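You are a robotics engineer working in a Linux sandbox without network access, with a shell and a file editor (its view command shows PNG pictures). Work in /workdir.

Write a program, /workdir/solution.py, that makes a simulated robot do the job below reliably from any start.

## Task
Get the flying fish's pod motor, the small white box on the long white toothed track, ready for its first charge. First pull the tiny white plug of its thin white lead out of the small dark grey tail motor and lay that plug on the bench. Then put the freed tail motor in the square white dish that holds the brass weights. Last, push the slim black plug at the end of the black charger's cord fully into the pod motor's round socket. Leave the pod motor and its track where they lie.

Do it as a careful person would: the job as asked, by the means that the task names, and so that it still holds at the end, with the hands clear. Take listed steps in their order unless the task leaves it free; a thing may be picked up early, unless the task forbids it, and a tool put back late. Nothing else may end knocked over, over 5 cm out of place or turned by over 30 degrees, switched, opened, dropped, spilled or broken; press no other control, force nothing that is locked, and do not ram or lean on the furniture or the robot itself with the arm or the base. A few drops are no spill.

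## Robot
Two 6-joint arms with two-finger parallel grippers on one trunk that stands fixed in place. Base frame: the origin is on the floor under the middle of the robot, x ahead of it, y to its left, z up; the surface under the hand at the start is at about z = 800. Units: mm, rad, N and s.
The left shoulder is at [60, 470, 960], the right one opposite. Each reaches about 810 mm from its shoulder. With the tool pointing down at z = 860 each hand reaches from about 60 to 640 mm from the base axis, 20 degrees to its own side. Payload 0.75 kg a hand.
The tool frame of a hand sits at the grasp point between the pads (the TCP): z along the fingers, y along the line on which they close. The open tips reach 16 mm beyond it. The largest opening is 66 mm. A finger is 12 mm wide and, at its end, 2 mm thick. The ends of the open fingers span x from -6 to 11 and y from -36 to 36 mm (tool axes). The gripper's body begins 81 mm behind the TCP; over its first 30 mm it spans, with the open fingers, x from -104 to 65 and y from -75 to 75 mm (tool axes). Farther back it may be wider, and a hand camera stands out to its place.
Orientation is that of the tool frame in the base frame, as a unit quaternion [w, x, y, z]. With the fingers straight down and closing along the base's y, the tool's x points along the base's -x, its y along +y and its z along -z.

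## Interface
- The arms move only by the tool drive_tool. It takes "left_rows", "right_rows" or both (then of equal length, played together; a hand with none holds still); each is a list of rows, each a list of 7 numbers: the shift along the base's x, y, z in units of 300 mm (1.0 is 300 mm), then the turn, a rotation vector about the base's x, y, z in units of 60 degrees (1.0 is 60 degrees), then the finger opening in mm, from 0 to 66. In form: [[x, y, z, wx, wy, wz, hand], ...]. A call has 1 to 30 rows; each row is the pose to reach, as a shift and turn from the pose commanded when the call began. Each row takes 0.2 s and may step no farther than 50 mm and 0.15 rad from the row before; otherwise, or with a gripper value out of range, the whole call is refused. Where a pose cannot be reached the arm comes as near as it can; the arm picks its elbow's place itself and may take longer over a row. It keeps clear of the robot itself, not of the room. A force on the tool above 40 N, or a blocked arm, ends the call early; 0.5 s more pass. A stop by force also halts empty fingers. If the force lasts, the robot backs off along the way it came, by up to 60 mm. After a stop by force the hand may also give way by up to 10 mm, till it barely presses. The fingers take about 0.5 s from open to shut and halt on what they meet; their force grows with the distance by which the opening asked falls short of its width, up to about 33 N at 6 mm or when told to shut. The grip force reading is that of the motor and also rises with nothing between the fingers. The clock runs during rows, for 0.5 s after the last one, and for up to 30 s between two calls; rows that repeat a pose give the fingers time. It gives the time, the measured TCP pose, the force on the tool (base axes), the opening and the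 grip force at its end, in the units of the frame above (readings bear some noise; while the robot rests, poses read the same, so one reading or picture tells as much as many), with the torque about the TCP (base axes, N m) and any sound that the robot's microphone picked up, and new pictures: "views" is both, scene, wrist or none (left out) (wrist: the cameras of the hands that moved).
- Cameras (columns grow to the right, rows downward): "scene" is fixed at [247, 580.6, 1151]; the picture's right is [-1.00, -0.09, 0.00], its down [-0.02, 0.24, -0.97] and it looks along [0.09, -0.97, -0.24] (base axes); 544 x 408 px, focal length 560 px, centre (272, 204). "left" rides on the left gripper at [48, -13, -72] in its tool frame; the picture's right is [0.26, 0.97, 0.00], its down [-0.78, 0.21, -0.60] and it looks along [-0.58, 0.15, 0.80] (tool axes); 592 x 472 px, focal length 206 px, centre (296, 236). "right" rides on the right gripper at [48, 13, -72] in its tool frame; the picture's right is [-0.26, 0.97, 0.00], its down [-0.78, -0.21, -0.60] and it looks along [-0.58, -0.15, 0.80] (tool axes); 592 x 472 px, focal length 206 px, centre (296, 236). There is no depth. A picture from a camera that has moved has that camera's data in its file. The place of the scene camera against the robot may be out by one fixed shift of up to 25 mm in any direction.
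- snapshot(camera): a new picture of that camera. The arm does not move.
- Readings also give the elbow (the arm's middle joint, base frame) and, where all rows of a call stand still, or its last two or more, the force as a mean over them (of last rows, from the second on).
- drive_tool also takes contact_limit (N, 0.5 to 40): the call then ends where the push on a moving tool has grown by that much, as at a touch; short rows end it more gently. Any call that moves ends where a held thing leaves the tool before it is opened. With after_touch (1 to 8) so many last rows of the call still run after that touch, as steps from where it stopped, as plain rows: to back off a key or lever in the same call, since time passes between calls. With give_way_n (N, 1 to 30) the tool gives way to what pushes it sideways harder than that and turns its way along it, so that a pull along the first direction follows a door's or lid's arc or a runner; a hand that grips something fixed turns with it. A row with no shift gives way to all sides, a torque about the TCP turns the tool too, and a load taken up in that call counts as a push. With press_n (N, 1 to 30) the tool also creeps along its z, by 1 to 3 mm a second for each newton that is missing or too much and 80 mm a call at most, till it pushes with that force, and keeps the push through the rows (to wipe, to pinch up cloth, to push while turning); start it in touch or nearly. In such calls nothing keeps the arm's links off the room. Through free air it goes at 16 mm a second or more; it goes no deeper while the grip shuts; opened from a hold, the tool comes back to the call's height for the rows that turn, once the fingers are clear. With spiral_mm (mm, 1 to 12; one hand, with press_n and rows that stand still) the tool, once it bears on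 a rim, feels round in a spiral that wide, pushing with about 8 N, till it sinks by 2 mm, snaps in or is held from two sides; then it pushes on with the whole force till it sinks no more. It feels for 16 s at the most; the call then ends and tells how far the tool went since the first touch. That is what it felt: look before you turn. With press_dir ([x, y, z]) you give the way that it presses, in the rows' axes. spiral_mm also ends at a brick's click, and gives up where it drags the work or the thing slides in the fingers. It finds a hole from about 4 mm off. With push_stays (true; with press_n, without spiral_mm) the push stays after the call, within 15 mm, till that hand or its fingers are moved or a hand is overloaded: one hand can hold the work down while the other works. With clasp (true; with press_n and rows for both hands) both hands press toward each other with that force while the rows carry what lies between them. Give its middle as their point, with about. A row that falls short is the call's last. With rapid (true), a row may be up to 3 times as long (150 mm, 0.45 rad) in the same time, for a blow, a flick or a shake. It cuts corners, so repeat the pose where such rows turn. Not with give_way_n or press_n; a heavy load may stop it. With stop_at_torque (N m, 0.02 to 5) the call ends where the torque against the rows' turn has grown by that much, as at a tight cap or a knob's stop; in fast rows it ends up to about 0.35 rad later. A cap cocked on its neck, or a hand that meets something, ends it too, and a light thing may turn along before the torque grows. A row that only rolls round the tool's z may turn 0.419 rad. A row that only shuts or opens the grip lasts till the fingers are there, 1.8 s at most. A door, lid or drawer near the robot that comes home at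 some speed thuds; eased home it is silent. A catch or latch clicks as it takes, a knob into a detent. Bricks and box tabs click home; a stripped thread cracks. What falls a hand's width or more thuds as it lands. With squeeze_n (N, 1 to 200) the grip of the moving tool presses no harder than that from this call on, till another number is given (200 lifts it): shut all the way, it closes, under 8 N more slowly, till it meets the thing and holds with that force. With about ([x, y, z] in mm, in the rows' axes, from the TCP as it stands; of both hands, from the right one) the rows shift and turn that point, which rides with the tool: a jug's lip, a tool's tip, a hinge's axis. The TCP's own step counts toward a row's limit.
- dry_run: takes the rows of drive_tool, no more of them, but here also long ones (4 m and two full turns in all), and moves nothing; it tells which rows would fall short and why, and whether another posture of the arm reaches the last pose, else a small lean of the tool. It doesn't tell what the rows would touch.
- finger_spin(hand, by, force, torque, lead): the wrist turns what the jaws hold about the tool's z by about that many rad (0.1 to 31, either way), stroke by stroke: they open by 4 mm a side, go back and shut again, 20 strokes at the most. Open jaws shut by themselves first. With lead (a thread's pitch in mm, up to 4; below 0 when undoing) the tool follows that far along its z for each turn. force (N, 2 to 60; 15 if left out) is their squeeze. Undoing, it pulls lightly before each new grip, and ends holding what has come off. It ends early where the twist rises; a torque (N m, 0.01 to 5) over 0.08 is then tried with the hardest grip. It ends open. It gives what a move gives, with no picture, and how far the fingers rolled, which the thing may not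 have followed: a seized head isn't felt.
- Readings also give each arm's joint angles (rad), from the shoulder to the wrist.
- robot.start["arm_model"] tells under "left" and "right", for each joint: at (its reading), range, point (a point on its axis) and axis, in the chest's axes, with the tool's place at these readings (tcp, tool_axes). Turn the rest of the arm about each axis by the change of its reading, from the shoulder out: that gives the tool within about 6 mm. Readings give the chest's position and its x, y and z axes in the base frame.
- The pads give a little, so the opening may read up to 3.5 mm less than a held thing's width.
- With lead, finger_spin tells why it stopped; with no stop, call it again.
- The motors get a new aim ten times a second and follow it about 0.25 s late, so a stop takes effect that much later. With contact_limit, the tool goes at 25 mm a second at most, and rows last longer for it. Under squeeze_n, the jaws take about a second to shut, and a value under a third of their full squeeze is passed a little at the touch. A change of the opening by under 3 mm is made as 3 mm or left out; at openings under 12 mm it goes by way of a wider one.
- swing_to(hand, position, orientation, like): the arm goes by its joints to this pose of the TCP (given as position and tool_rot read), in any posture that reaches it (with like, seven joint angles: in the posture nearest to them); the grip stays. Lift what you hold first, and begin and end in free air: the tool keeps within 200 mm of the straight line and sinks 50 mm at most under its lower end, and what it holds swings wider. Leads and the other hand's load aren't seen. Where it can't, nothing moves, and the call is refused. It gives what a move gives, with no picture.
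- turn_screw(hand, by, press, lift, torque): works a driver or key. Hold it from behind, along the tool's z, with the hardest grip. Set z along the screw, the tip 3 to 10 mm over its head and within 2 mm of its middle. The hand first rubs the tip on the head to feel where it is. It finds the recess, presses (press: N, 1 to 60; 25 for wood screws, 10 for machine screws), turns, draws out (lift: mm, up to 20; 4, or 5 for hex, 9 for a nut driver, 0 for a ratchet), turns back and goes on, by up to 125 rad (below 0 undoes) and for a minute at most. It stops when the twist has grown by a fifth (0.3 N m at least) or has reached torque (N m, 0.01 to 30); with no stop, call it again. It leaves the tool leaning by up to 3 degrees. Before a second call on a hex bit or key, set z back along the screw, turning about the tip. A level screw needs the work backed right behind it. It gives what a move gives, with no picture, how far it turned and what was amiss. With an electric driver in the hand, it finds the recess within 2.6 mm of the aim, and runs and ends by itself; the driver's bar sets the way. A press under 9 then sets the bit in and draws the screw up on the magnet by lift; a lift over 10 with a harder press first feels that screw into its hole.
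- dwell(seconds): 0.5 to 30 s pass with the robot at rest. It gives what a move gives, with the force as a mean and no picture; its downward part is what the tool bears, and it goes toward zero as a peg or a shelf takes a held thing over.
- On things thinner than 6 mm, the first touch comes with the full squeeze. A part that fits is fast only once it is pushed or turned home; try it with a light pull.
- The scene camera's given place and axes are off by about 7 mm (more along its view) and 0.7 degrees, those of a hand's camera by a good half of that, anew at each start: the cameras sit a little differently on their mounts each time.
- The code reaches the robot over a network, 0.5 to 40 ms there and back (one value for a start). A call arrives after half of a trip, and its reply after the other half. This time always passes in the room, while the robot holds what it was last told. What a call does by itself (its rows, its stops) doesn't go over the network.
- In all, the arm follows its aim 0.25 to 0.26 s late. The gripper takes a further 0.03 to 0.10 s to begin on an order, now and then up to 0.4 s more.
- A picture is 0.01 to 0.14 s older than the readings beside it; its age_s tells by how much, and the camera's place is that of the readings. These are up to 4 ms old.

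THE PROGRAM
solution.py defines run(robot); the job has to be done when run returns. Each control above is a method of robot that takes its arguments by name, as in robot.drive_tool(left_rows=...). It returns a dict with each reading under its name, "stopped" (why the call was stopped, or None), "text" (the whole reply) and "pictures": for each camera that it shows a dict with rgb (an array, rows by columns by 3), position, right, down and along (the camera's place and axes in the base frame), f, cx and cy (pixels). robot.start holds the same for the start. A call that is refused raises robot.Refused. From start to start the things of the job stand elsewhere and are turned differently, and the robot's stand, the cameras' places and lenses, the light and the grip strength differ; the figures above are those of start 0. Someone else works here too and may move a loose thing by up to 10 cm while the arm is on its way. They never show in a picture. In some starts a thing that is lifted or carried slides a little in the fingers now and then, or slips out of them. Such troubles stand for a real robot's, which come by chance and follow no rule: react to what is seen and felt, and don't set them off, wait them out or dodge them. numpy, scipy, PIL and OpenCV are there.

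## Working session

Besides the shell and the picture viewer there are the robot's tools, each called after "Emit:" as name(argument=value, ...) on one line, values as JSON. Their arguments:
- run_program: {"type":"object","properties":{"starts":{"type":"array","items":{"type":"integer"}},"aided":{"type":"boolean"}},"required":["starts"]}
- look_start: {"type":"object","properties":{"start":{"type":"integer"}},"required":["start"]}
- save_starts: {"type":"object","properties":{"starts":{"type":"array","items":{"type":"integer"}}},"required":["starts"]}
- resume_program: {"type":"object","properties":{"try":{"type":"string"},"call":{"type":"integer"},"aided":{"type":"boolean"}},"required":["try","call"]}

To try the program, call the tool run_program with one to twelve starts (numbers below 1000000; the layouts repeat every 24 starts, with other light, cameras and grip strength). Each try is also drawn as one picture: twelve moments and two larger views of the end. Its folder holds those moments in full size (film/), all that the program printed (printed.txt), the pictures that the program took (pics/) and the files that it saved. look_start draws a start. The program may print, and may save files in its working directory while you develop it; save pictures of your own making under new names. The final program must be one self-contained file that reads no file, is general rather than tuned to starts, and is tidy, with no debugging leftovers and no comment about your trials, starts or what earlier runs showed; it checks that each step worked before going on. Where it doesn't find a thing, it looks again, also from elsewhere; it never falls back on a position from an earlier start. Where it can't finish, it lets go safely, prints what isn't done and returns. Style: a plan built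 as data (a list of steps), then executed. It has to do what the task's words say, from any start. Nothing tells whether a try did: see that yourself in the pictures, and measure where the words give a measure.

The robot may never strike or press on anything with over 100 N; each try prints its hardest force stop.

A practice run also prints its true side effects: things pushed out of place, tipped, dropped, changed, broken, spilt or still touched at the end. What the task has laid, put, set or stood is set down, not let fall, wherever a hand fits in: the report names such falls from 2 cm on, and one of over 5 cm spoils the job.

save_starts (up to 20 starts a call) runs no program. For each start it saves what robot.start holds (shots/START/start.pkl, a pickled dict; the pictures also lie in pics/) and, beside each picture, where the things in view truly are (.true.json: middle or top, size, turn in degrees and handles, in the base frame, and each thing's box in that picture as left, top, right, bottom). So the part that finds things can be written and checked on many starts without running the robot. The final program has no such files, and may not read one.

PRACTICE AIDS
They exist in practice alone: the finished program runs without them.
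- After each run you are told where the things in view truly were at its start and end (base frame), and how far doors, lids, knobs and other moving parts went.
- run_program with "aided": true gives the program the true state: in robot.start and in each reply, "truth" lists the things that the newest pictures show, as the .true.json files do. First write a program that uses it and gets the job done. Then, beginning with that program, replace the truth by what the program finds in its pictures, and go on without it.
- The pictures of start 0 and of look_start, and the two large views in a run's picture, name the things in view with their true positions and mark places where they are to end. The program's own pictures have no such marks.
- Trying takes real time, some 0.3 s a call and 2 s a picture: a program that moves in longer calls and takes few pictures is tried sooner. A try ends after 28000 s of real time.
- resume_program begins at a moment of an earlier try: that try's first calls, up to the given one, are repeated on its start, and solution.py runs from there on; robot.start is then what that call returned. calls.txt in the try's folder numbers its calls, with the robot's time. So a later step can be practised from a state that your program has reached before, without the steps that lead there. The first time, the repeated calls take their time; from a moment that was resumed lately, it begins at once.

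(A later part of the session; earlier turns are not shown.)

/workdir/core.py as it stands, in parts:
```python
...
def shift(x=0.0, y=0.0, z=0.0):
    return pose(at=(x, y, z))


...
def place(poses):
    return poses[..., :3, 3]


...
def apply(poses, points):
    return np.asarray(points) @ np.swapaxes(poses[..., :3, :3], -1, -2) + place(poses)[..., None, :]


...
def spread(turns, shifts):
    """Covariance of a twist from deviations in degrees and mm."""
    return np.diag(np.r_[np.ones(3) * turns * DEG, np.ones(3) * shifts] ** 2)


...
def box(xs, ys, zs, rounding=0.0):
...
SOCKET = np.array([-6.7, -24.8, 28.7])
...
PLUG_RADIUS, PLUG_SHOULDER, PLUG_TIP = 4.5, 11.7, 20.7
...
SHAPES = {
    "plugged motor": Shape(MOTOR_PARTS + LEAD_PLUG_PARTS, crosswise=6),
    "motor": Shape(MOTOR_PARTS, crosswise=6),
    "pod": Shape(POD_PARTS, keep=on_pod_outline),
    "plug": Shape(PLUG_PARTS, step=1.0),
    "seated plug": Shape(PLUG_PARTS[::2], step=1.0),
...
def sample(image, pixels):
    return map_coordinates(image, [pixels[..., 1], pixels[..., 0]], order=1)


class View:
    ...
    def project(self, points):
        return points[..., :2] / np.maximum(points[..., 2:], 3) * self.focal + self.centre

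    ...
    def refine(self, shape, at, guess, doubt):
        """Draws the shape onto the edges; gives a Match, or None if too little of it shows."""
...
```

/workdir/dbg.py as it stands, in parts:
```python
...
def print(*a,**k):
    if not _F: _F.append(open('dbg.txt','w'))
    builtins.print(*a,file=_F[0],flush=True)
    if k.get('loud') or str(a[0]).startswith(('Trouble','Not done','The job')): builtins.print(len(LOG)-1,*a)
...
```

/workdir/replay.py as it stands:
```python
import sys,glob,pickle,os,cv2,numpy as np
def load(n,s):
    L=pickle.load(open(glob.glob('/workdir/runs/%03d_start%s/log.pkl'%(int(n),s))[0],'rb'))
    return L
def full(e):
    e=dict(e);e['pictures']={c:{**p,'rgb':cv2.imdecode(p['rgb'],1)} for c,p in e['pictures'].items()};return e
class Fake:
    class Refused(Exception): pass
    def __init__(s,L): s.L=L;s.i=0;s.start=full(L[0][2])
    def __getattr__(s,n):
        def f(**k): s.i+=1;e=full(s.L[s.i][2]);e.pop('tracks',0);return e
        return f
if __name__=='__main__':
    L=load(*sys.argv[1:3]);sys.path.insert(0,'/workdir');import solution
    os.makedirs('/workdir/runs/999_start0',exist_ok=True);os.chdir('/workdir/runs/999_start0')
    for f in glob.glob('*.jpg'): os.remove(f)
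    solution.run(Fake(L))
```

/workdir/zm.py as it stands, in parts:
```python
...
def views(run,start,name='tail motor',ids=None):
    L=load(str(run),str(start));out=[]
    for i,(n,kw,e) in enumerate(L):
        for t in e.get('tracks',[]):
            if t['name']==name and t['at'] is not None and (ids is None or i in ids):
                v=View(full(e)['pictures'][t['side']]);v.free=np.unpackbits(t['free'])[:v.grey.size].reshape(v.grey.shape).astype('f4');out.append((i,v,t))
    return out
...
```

View /workdir/v/a.png

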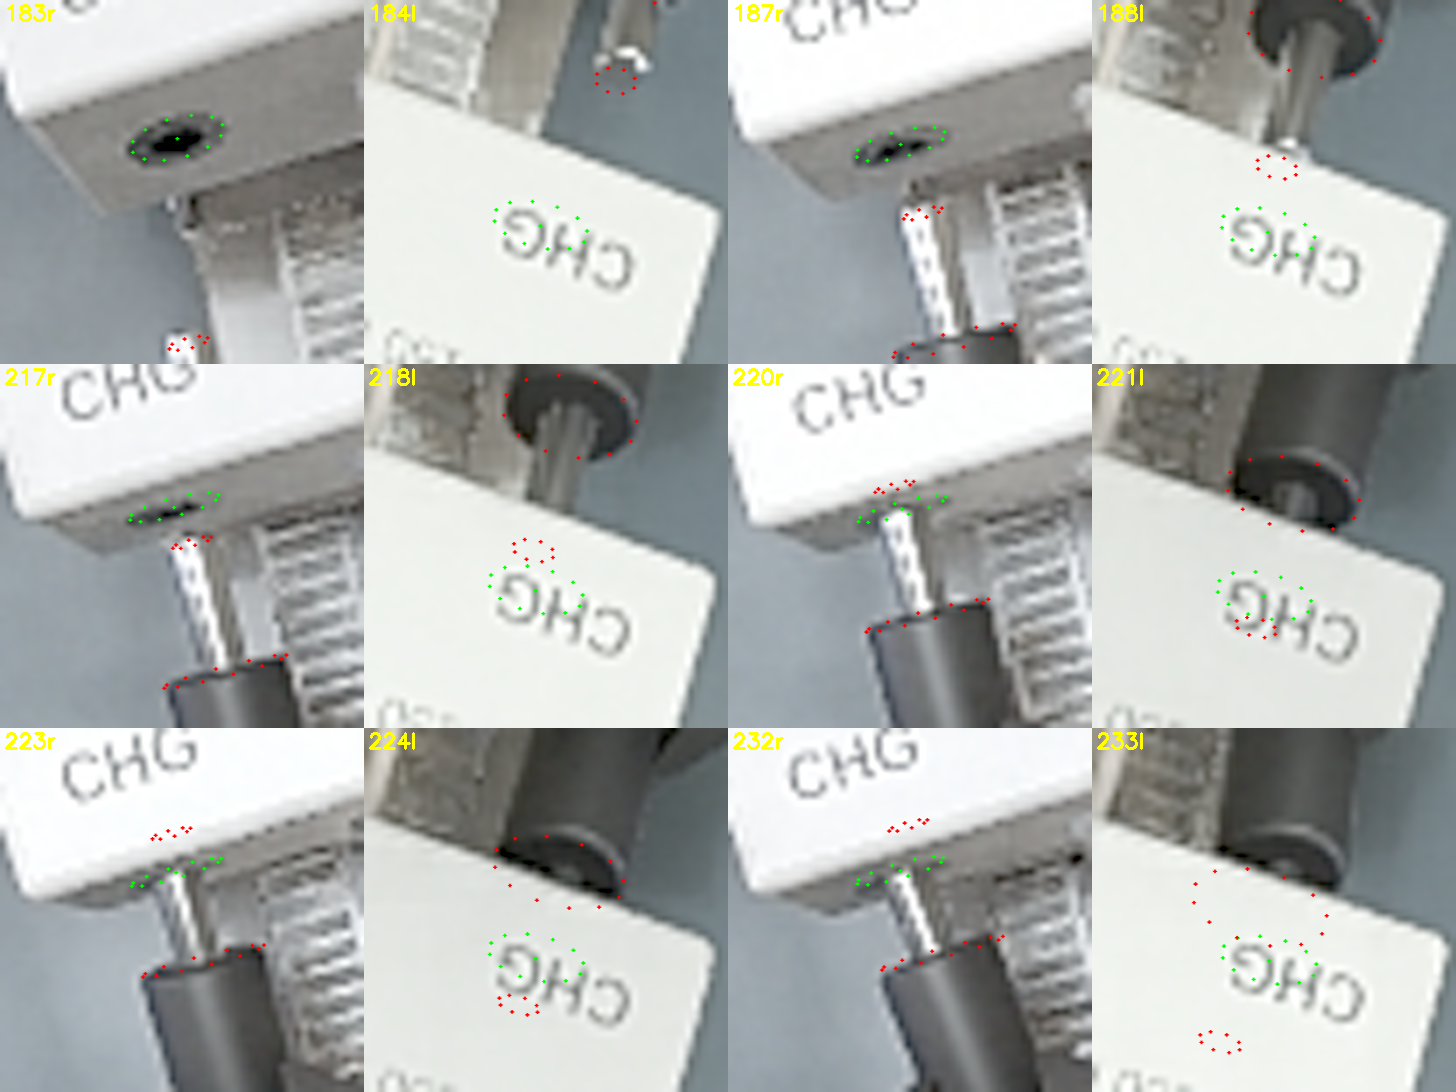

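```bash
cd /workdir; cat > t12.py <<'E'
from zm import *
import glob,collections
np.set_printoptions(precision=2,suppress=True,linewidth=200)
seat=shift(*SOCKET)@shift(y=-PLUG_SHOULDER,z=-PLUG_RADIUS)
Q=collections.defaultdict(list)
for run,start in [(21,1)]+[(22,s) for s in range(2,8)]:
    L=load(run,start)
    for n,k,e in L:
        for t in e.get('tracks',[]):
            if t['at'] is not None: Q[t['name'],t['side'],bool(t['held'])].append(t['q'])
    pos=[i for i,(n,k,e) in enumerate(L) if any(t['shape']=='seated plug' for t in e.get('tracks',[]))][:2]
    neg=[i for i,(n,k,e) in enumerate(L) if i<170 and any(t['name']=='pod motor' and t['ok'] and norm(place(t['at']))<230 for t in e.get('tracks',[]))][::3]
    for lab,ids in (('POS',pos),('neg',neg)):
        o=[]
        for i,v,t in views(run,start,'pod motor',ids):
            at=t['at']@seat;m=v.refine(SHAPES['seated plug'],at,at,spread(1,(.3,2,.3)))
            pts=np.c_[np.zeros(12),np.linspace(-16,3,12),np.full(12,4.5)];side=np.vstack([pts+(x,0,0) for x in (-2,0,2)])
            g=sample(v.grey,v.project(apply(at,side)));top=np.median(sample(v.grey,v.project(apply(t['at'],box((-12,12),(-15,0),[38.4])))))
            o.append('%s q%.2f y%.1f g%.2f b%.2f'%(t['side'][0],m.quality if m else 0,place(inv(at)@m.at)[1] if m else 0,np.median(g)/top,np.median(g)/np.median(v.grey[:160])))
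        print(start,lab,' | '.join(o))
for k,q in sorted(Q.items()): print(k,len(q),np.percentile(q,[0,2,5,20,50,100]))
E
python3 t12.py
```

```text
1 POS r q0.67 y1.1 g0.29 b0.86 | l q0.57 y0.4 g0.17 b0.50
1 neg r q0.00 y0.0 g0.10 b0.28 | l q0.00 y0.0 gnan b0.00 | l q0.02 y-0.4 g0.36 b1.00 | l q0.04 y-0.1 g0.37 b1.01
2 POS r q0.69 y1.1 g0.25 b0.75 | l q0.55 y0.2 g0.16 b0.50
2 neg r q0.10 y-0.9 g0.41 b1.05 | l q0.00 y0.0 g0.09 b0.23 | l q0.00 y0.0 g0.08 b0.16 | l q0.01 y0.7 g0.36 b1.08
3 POS r q0.63 y0.8 g0.27 b0.79 | l q0.49 y0.4 g0.18 b0.55
3 neg r q0.11 y-0.3 g0.78 b1.02 | l q0.00 y0.0 g0.00 b0.00 | l q0.12 y0.5 g0.83 b2.36
4 POS r q0.76 y0.6 g0.31 b0.82 | l q0.55 y0.4 g0.20 b0.53
4 neg l q0.01 y-0.0 g0.00 b0.00
5 POS r q0.56 y0.5 g0.33 b0.95 | l q0.46 y0.3 g0.20 b0.61
5 neg r q0.13 y-0.3 g0.42 b1.02
6 POS r q0.72 y1.0 g0.32 b0.86 | l q0.56 y0.3 g0.22 b0.56
6 neg r q0.12 y-0.3 g0.44 b0.98 | r q0.08 y-0.7 g0.52 b1.48 | l q0.00 y0.0 g0.00 b0.00
7 POS r q0.80 y0.2 g0.23 b0.61 | l q0.53 y0.7 g0.19 b0.53
7 neg l q0.21 y-0.0 g0.35 b0.51 | l q0.14 y-0.3 g2.00 b1.12 | r q0.07 y-2.2 g0.40 b0.86 | r q0.14 y-1.7 g0.46 b0.90
('charger plug', 'left', False) 46 [0.35 0.52 0.56 0.59 0.65 0.78]
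('charger plug', 'left', True) 48 [0.32 0.33 0.36 0.47 0.54 0.68]
('charger plug', 'right', False) 64 [0.45 0.46 0.49 0.56 0.7  0.81]
('charger plug', 'right', True) 72 [0.33 0.38 0.47 0.55 0.65 0.77]
('dish', 'left', False) 79 [0.34 0.49 0.5  0.58 0.68 0.95]
('dish', 'right', False) 21 [0.68 0.69 0.7  0.76 0.84 0.93]
('pod motor', 'left', False) 136 [0.32 0.67 0.75 0.81 0.88 0.93]
('pod motor', 'right', False) 128 [0.1  0.59 0.65 0.72 0.78 0.88]
('tail motor', 'left', False) 75 [0.32 0.51 0.54 0.62 0.65 0.71]
('tail motor', 'left', True) 29 [0.59 0.6  0.6  0.64 0.66 0.7 ]
('tail motor', 'right', False) 68 [0.46 0.51 0.52 0.57 0.62 0.69]
('tail motor', 'right', True) 33 [0.49 0.49 0.51 0.54 0.6  0.69]/workdir/t12.py:19: RuntimeWarning: invalid value encountered in scalar divide
  o.append('%s q%.2f y%.1f g%.2f b%.2f'%(t['side'][0],m.quality if m else 0,place(inv(at)@m.at)[1] if m else 0,np.median(g)/top,np.median(g)/np.median(v.grey[:160])))
```

```bash
cd /workdir; ls; wc -l src/*; cat build.sh mk.sh
```

```text
an1.py
an2.py
body.py
build.sh
c1.py
c2.py
c3.py
c4.py
c5.py
calib.py
cand.pkl
cf.py
core.py
d.sh
dbg.py
dbgv.py
exp.py
exp2.py
fit5.pkl
fit5.py
fit_dish.py
geo.py
hits.py
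lag1.py
lag2.py
lag3.py
lag4.py
lib0.py
lib1.py
mk.sh
models0.py
mont.py
mount0.pkl
mounts.pkl
mounts_new.pkl
pics
q1.py
replay.py
runs
sh.py
shots
show0.py
solution.py
src
start0
sub.py
summ.py
summ2.py
t1.py
t10.py
t11.py
t12.py
t2.py
t3.py
t4.py
t5.py
t6.py
t7.py
t8.py
t9.py
tw.py
v
views0.pkl
views1.pkl
views2.pkl
views3.pkl
views4.pkl
zm.py
zs.py
  102 src/a_geometry.py
  148 src/b_shapes.py
  194 src/c_vision.py
  165 src/d_arm.py
  160 src/e_world.py
  132 src/f_plan.py
  241 src/g_worker.py
  277 src/h_steps.py
 1419 total
#!/bin/bash
cd /workdir; cat src/[a-y]_*.py > core.py
#!/bin/bash
cd /workdir; ./build.sh; cat core.py dbg.py ${1:-exp.py} > solution.py; python3 -c "import solution"
```

```bash
cd /workdir; cat src/a_geometry.py src/b_shapes.py src/c_vision.py
```

```text
"""Unplug the tail motor, put it in the dish and plug the charger into the pod motor.

The hand cameras match small solid models to the edges in their pictures. A Kalman filter turns
these matches into the poses of the things and into the errors of the arms' joint readings.
Lengths are in mm and angles in rad; a pose is a 4 x 4 matrix, a twist is (turn, shift).
"""
import collections
import contextlib
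import itertools

import cv2
import numpy as np
from numpy.lib.stride_tricks import sliding_window_view
from numpy.linalg import inv, norm
from scipy.ndimage import map_coordinates
from scipy.spatial import ConvexHull
from scipy.spatial.transform import Rotation

BENCH = 800.0
DEG = np.pi / 180
UP = np.array([0.0, 0.0, 1.0])


class Trouble(Exception):
    """A step did not work out."""


class Stopped(Trouble):
    """The robot has ended a move early."""


class Lost(Trouble):
    """A thing is not where it was expected."""

    def __init__(self, thing):
        super().__init__(f"the {thing.name} is not where it was expected")
        self.thing = thing


# ---------------------------------------------------------------- geometry

def pose(turn=(0, 0, 0), at=(0, 0, 0)):
    """Poses from rotation vectors and places; leading axes broadcast."""
    turn, at = np.broadcast_arrays(np.asarray(turn, float), np.asarray(at, float))
    result = np.zeros(turn.shape[:-1] + (4, 4))
    rotations = Rotation.from_rotvec(turn.reshape(-1, 3).copy()).as_matrix()
    result[..., :3, :3] = rotations.reshape(turn.shape + (3,))
    result[..., :3, 3] = at
    result[..., 3, 3] = 1
    return result


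def shift(x=0.0, y=0.0, z=0.0):
    return pose(at=(x, y, z))


def upright(x, y, z, yaw):
    x, y, z, yaw = np.broadcast_arrays(x, y, z, yaw)
    return pose(yaw[..., None] * UP, np.stack([x, y, z], -1))


def place(poses):
    return poses[..., :3, 3]


def yaw_of(poses):
    return np.arctan2(poses[..., 1, 0], poses[..., 0, 0])


def level(at, z):
    return upright(*place(at)[:2], z, yaw_of(at))


def turn_of(poses):
    rotations = Rotation.from_matrix(poses[..., :3, :3].reshape(-1, 3, 3))
    return rotations.as_rotvec().reshape(poses.shape[:-2] + (3,))


def twist_of(poses):
    return np.concatenate([turn_of(poses), place(poses)], -1)


def nudged(poses, twist):
    return poses @ pose(twist[..., :3], twist[..., 3:])


def apply(poses, points):
    return np.asarray(points) @ np.swapaxes(poses[..., :3, :3], -1, -2) + place(poses)[..., None, :]


def wrap(angle):
    return (angle + np.pi) % (2 * np.pi) - np.pi


def spread(turns, shifts):
    """Covariance of a twist from deviations in degrees and mm."""
    return np.diag(np.r_[np.ones(3) * turns * DEG, np.ones(3) * shifts] ** 2)


def grid(*axes):
    return [values.ravel() for values in np.meshgrid(*axes, indexing="ij")]


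# ---------------------------------------------------------------- shapes

DARK, PLAIN, BRIGHT, UNSEEN = -1, 0, 1, None


def box(xs, ys, zs, rounding=0.0):
    signs = np.array(list(itertools.product((-1, 1), repeat=3)))
    corners = np.array(list(itertools.product(xs, ys, zs)), float)
    if not rounding:
        return corners
    fan = (signs[1:] + 1) / norm(signs[1:] + 1, axis=1)[:, None]
    return (corners[:, None] + rounding * signs[:, None] * (fan - 1)).reshape(-1, 3)


def rod(axis, centre, ends, radii, sides=20):
    angles = np.arange(sides) * 2 * np.pi / sides
    circle = np.c_[np.cos(angles), np.sin(angles)]
    return np.vstack([np.insert(centre + radius * circle, axis, end, axis=1)
                      for end, radius in zip(ends, np.ones(2) * radii)])


def rounded_sheet(half, radius, height):
    arc = np.linspace(0, np.pi / 2, 5)
    corner = np.c_[half - radius * (1 - np.cos(arc)), half - radius * (1 - np.sin(arc)), [height] * 5]
    return np.vstack([corner * (x, y, z) for x in (1, -1) for y in (1, -1) for z in (1, 0.999)])


def about(half):
    return -half, half


class Shape:
    """Convex parts, each with its tone against its surroundings, sampled along their edges.

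    A slim thing has few edges across its length; they count crosswise times as much as the others.
    """

    def __init__(self, parts, step=1.5, creases=True, keep=None, crosswise=1.0):
        self.parts = [points for points, _ in parts]
        self.faces, rows = [], []
        for index, (points, tone) in enumerate(parts):
            hull = ConvexHull(points)
            normals = hull.equations[:, :3]
            self.faces.append(np.unique(hull.equations.round(4), axis=0))
            for face, corner in itertools.product(range(len(normals)), range(3)):
                other = hull.neighbors[face, corner]
                if tone is UNSEEN or other < face or normals[face] @ normals[other] > 0.9995:
                    continue
                start, end = points[np.delete(hull.simplices[face], corner)]
                count = max(1, round(norm(end - start) / step))
                for share in (np.arange(count) + 0.5) / count:
                    rows.append([*start + share * (end - start), *(end - start) / count,
                                 *normals[face], *normals[other], index, tone])
        rows = np.array([row for row in rows if keep is None or keep(*row[:3])])
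        self.point, self.along, self.side_a, self.side_b = np.split(rows[:, :12], 4, axis=1)
        self.part, self.tone = rows[:, 12:].astype(int).T
        self.crease = creases & (np.sum(self.side_a * self.side_b, 1) < 0.6)
        self.middle = self.point.mean(0)
        lengthwise = np.abs(self.along[:, 1]) > 0.8 * norm(self.along, axis=1)
        self.importance = np.where(lengthwise, 1, crosswise) / np.sqrt(crosswise)

    def reversed(self, at):
        """The pose turned end for end about the middle of the first part."""
        middle = self.parts[0].mean(0)
        return at @ shift(*middle) @ pose(np.pi * UP) @ shift(*-middle)

    def edges_seen(self, eye):
        """Indices of the edge samples that show from this point, and which of them are outlines."""
        sight = self.point - eye
        reach = norm(sight, axis=1)
        facing_a, facing_b = (-np.sum(sight * side, 1) / reach for side in (self.side_a, self.side_b))
        outline = facing_a * facing_b < 0
        seen = np.flatnonzero(outline | self.crease & (np.minimum(facing_a, facing_b) > 0.1))
        for index, faces in enumerate(self.faces):
            rate = sight[seen] @ faces[:, :3].T + 1e-9
            cut = -(faces[:, :3] @ eye + faces[:, 3] + 0.05) / rate
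            enters = np.where(rate < 0, cut, -np.inf).max(1)
            leaves = np.where(rate > 0, cut, np.inf).min(1)
            seen = seen[(enters >= np.minimum(leaves, 1)) | (self.part[seen] == index)]
        return seen, outline[seen]


# Each thing's frame lies on the surface under it, with y along its length.
CAN_HEIGHT, GEARBOX_WIDTH, MOTOR_FOOT = 16.5, 21.6, (16.0, 38.0)
MOTOR_PARTS = [
    (box(about(GEARBOX_WIDTH / 2), about(13.85), (4.4, 26), 3.2), PLAIN),
    (box(about(10.6), about(16.9), (2, 4.4)), PLAIN),
    (box(about(16), (-38, -12.8), (0, 2)), PLAIN),
    (box(about(16), (12.8, 38), (0, 2)), PLAIN),
    (rod(1, (0, CAN_HEIGHT), (-28.5, -13.85), 4.3), PLAIN),
    (rod(1, (0, CAN_HEIGHT), (-33.9, -28.5), 6.35), PLAIN),
    (box(about(3.4), about(5.6), (26, 42.2)), PLAIN),
    (box(about(2.8), about(40.1), (42.2, 44.6)), PLAIN),
    (rod(2, (0, 36.7), (44.6, 58.4), 1.7, 8), PLAIN),
    (rod(2, (0, -36.7), (44.6, 58.4), 1.7, 8), PLAIN)]
LEAD_PLUG_PARTS = [
    (box(about(3.1), (-42.3, -33.9), (14.7, 18.3)), BRIGHT),
    (box(about(3.6), (-43.5, -42.2), (14.3, 18.7)), BRIGHT)]

SOCKET = np.array([-6.7, -24.8, 28.7])
POD_PARTS = [
    (box((-15.2, 14.6), (SOCKET[1], 20.7), (19.5, 38.4)), BRIGHT),
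    (box((-15.2, 14.6), (-18, 20.7), (6, 19.5)), UNSEEN),
    (box(about(12), about(27), (2, 13)), UNSEEN),
    (rod(1, SOCKET[::2], SOCKET[1] + np.array([-0.1, 0]), 3.2), DARK),
    (box((-5.5, -0.9), (6.6, 9.9), (38.4, 44.2)), DARK),
    (box(about(11.1), about(170), (0, 0.3)), BRIGHT)]

PLUG_RADIUS, PLUG_SHOULDER, PLUG_TIP = 4.5, 11.7, 20.7
PLUG_PARTS = [
    (rod(1, (0, PLUG_RADIUS), (-9.1, PLUG_SHOULDER), PLUG_RADIUS), DARK),
    (rod(1, (0, PLUG_RADIUS), (PLUG_SHOULDER, PLUG_TIP), 1.4), BRIGHT),
    (rod(1, (0, PLUG_RADIUS), (-18.8, -9.1), (3.3, 4.25)), DARK)]

DISH_FLOOR, DISH_RIM, DISH_INSIDE = 4.0, 22.0, 45.5
DISH_PARTS = [(rounded_sheet(50, 10.8, DISH_RIM), BRIGHT), (rounded_sheet(47, 8, DISH_RIM), DARK)]
WEIGHT_RADIUS, WEIGHT_HEIGHT = 5.5, 14.0


def on_pod_outline(x, y, z):
    """Leaves out the cut ends of the track and the seam between the two halves of the box."""
    return abs(y) < 169 and not (abs(z - 19.5) < 0.1 and y > -20)


SHAPES = {
    "plugged motor": Shape(MOTOR_PARTS + LEAD_PLUG_PARTS, crosswise=6),
    "motor": Shape(MOTOR_PARTS, crosswise=6),
    "pod": Shape(POD_PARTS, keep=on_pod_outline),
    "plug": Shape(PLUG_PARTS, step=1.0),
    "seated plug": Shape(PLUG_PARTS[::2], step=1.0),
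    "dish": Shape(DISH_PARTS, step=2.5, creases=False)}

# The hand in its tool frame; a finger's y counts outward from its pad.
TIP = np.array([3.8, 0.0, 15.0])
FINGER_END = np.vstack([box((-1.15, 8.8), (0, 1.6), [15]), box((-16.75, 18.05), (4.15, 20.8), [-30])])
KNUCKLE = np.vstack([box((-17, 23), (4, 24), (-27, -30)), box(about(30), (4, 34), (-56, -81))])
HAND_BODY = [box(about(22), about(75), (-81, -112)), box((43, 67), about(30), (-65, -89)),
             box((-108, -22), about(24), (-108, -150)), box(about(36), about(36), (-112, -200))]


def pair(points, opening):
    return [(points + (0, opening / 2, 0)) * (1, side, 1) for side in (1, -1)]


def hand_parts(opening):
    return pair(FINGER_END, opening) + pair(KNUCKLE, opening) + HAND_BODY


# ---------------------------------------------------------------- pictures

def sample(image, pixels):
    return map_coordinates(image, [pixels[..., 1], pixels[..., 0]], order=1)


class View:
    """One picture of a hand camera. Poses given to it are in the camera's frame."""

    DIRECTIONS = 16
    BORDER = 64

    def __init__(self, picture):
        self.rgb = picture["rgb"].astype(np.float32)
        self.focal = picture["f"]
        self.centre = np.array([picture["cx"], picture["cy"]]) - 0.5
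        self.grey = self.rgb.mean(2)
        self.fine = self.slopes(0.8)
        self.coarse = self.direction_maps()
        self.cover([])

    def slopes(self, blur):
        """Gradients of brightness and of tint, relative to the brightness around."""
        around = 2 * (cv2.GaussianBlur(self.grey, (0, 0), 6) + 15)
        tint = self.rgb @ np.float32([1.5, -0.9, -0.6])
        layers = cv2.GaussianBlur(self.grey, (0, 0), blur), cv2.GaussianBlur(tint, (0, 0), blur + 0.4)
        return [cv2.Sobel(layer, -1, dx, 1 - dx, ksize=1) / around for layer in layers for dx in (1, 0)]

    @staticmethod
    def strength(slopes, normal, tone):
        """How clearly an edge with this outward normal and tone shows in these gradients."""
        parts = []
        for dx, dy in (slopes[:2], slopes[2:]):
            across = dx * normal[..., 0] + dy * normal[..., 1]
            parts.append(across * across * across / (dx * dx + dy * dy + 1e-9))
        return np.where(tone == PLAIN, np.sqrt(parts[0] ** 2 + parts[1] ** 2), np.maximum(-tone * parts[0], 0))

    def direction_maps(self):
        """Widened edge strength for each direction: first for toned edges, then for plain ones."""
        slopes, maps = self.slopes(1.0), []
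        for tone, full in ((BRIGHT, 0.12), (PLAIN, 0.05)):
            layers = []
            for angle in np.arange(self.DIRECTIONS) * 2 * np.pi / self.DIRECTIONS:
                found = self.strength(slopes, np.float32([np.cos(angle), np.sin(angle)]), tone)
                found = cv2.dilate(np.minimum(found / full, 1), np.ones((2, 2)), anchor=(0, 0))
                layers.append(cv2.filter2D(found, -1, np.full((2, 2), 0.25), anchor=(1, 1)))
            maps += list(layers - 0.7 * cv2.blur(np.mean(layers, 0), (5, 5)))
        maps = 100 * np.array(maps)
        maps[self.DIRECTIONS:, self.white_areas()] = 0
        return maps.astype(np.int8)

    def white_areas(self):
        """Broad bright patches and their borders, whose many edges would pass for any plain shape."""
        bright = cv2.medianBlur(self.grey.astype(np.uint8), 7) > 1.7 * np.median(self.grey[:160])
        return cv2.dilate(bright.astype(np.uint8), np.ones((7, 7))) > 0

    def project(self, points):
        return points[..., :2] / np.maximum(points[..., 2:], 3) * self.focal + self.centre

    def ray(self, pixels):
        return np.insert((pixels - self.centre) / self.focal, 2, 1, axis=-1)

    def cover(self, parts):
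        """Marks what these convex parts hide."""
        free = np.zeros(self.grey.shape, np.uint8)
        free[1:-1, 1:-1] = 1
        for points in parts:
            if points[:, 2].max() > 3:
                cv2.fillConvexPoly(free, cv2.convexHull(self.project(points).round().astype(np.int32)), 0)
        self.free = cv2.erode(free, np.ones((5, 5))).astype(np.float32)
        self.padded = None

    def edges(self, shape, at):
        """The shape's edge samples: points, pixels, outward normals, tones and weights."""
        seen, outline = shape.edges_seen(place(inv(at)))
        points = apply(at, shape.point[seen])
        pixels = self.project(points)
        run = self.project(apply(at, shape.point[seen] + shape.along[seen])) - pixels
        length = norm(run, axis=1) + 1e-9
        outward = self.project(points + (shape.side_a + shape.side_b)[seen] @ at[:3, :3].T / 10) - pixels
        normals = run[:, ::-1] * (1, -1) / length[:, None]
        normals *= np.sign(np.sum(normals * outward, 1))[:, None]
        weights = np.minimum(length, 3) * shape.importance[seen] * (points[:, 2] > 20)
        return shape.point[seen], pixels, normals, shape.tone[seen] * outline, weights

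    def pixel_rates(self, at, points):
        """How the pixels of these points of a thing move with a twist of the thing."""
        there = apply(at, points)
        rates = np.concatenate([np.tile(np.eye(2), (len(there), 1, 1)),
                                -(there[:, :2] / there[:, 2:])[..., None]], 2)
        rates = rates * (self.focal / there[:, 2, None, None]) @ at[:3, :3]
        return np.concatenate([np.cross(points[:, None], rates), rates], 2)

    def slide(self, shape, at, window):
        """Scores of the shape's central edges for all shifts of up to window pixels."""
        points, pixels, normals, tones, weights = self.edges(shape, at)
        spots = pixels.round().astype(int) + self.BORDER - window
        limit = np.array(self.grey.shape[::-1]) + 2 * (self.BORDER - window)
        weights = weights * (norm(points, axis=1) < 70)
        usable = weights * np.all((spots >= 0) & (spots < limit), 1)
        if usable.sum() < 20:
            return np.zeros((2 * window + 1,) * 2)
        if self.padded is None:
            self.padded = np.pad(self.coarse * (self.free > 0), [(0, 0)] + [(self.BORDER,) * 2] * 2)
        picks = np.searchsorted(np.cumsum(usable), np.linspace(0.002, 0.998, 150) * usable.sum())
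        angles = np.arctan2(normals[:, 1], normals[:, 0]) + np.pi * (tones == DARK)
        layers = np.round(angles * self.DIRECTIONS / (2 * np.pi)).astype(int) % self.DIRECTIONS
        layers += self.DIRECTIONS * (tones == PLAIN)
        windows = sliding_window_view(self.padded, (2 * window + 1,) * 2, axis=(1, 2))
        total = windows[layers[picks], spots[picks, 1], spots[picks, 0]].sum(0, dtype=np.int16)
        return total * (usable.sum() / weights.sum() / (100 * len(picks)))

    def nearest_edges(self, pixels, normals, tones, radius):
        """For each sample, the distance along its normal to the best edge, and that edge's strength."""
        steps = np.arange(-radius - 0.5, radius + 0.6, 0.5)
        line = pixels[:, None] + steps[:, None] * normals[:, None]
        found = self.strength([sample(s, line) for s in self.fine], normals[:, None], tones[:, None])
        before, middle, after = found[:, :-2], found[:, 1:-1], found[:, 2:]
        merit = np.minimum(middle, 0.06 + 0.15 * middle) * np.exp(-(steps[1:-1] / radius) ** 2)
        merit *= (middle >= before) & (middle > after)
        best = np.arange(len(pixels)), merit.argmax(1)
        bend = np.minimum(before[best] - 2 * middle[best] + after[best], -1e-9)
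        distance = steps[best[1] + 1] + np.clip((before[best] - after[best]) / bend / 4, -0.5, 0.5)
        return distance, middle[best] * (merit[best] > 0)

    def refine(self, shape, at, guess, doubt):
        """Draws the shape onto the edges; gives a Match, or None if too little of it shows."""
        for radius in (5, 4, 3, 2.5, 2, 1.5, 1.5):
            edges = self.edges(shape, at)
            shows = (sample(self.free, edges[1]) > 0.99) & (edges[4] > 0)
            points, pixels, normals, tones, weights = (values[shows] for values in edges)
            if weights.sum() < 25:
                return None
            distance, strength = self.nearest_edges(pixels, normals, tones, radius)
            clear = np.minimum(strength / np.where(tones == PLAIN, 0.04, 0.08), 1)
            rates = np.einsum("pi,pij->pj", normals, self.pixel_rates(at, points))
            pull, step = inv(doubt) @ twist_of(inv(at) @ guess), np.zeros(6)
            for _ in range(3):
                trust = 0.3 * weights * clear / (1 + (3 * (distance - rates @ step) / radius) ** 2)
                information = rates.T * trust @ rates
                step = np.linalg.solve(information + inv(doubt), rates.T * trust @ distance + pull)
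            at = nudged(at, step)
        hit = weights * clear * np.exp(-(distance - rates @ step) ** 2)
        central = norm(edges[0], axis=1) < 70
        off = twist_of(inv(guess) @ at)
        return Match(at, information, hit[central[shows]].sum(), weights[central[shows]].sum(),
                     edges[4][central].sum(), off @ inv(doubt) @ off)

    def share_shown(self, shape, at):
        points, pixels, _, _, weights = self.edges(shape, at)
        weights = weights * (norm(points, axis=1) < 70)
        return weights @ sample(self.free, pixels) / max(weights.sum(), 1)

    def candidates(self, shape, trials, doubt):
        """The trial poses, each slid to where it fits best within this covariance; best first."""
        ranked = []
        for at in trials:
            rates = self.pixel_rates(at, shape.middle[None])[0]
            scatter = rates @ doubt @ rates.T + 4 * np.eye(2)
            window = int(min(3.5 * np.sqrt(scatter.diagonal().max()), 40))
            scores = self.slide(shape, at, window)
            best = np.array(np.unravel_index(scores.argmax(), scores.shape))[::-1] - window
            ranked.append((scores.max(), nudged(at, doubt @ rates.T @ inv(scatter) @ best)))
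        return [at for score, at in sorted(ranked, key=lambda entry: -entry[0]) if score > 0]

    def match(self, shape, guess, doubt, thorough=True):
        """The best Match around a guess of this covariance, or None.

        A thorough search starts again along the directions that the edges leave open.
        """
        random = np.random.default_rng(0)
        draws = random.multivariate_normal(np.zeros(6), 1.5 * doubt, 40)
        starts = [guess] + self.candidates(shape, [guess, *nudged(guess, draws)], doubt)[:3]
        best = best_of(self.refine(shape, at, guess, doubt) for at in starts)
        for _ in range(2 if best and thorough else 0):
            draws = random.multivariate_normal(np.zeros(6), inv(inv(2 * doubt) + best.information / 30), 5)
            best = best_of([best, *(self.refine(shape, at, guess, doubt) for at in nudged(best.at, draws))])
        return best


class Match:
    """A shape's pose in a camera's frame, with the share of its visible edges that were found."""

    def __init__(self, at, information, found, visible, whole, surprise):
        self.at, self.information, self.surprise = at, information, surprise
        self.quality = found / max(visible, 1)
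        self.shown = visible / max(whole, 1)
        self.merit = (self.quality - 0.25) * np.sqrt(self.shown) - 0.003 * surprise


def best_of(matches):
    return max(filter(None, matches), key=lambda match: match.merit, default=None)
```

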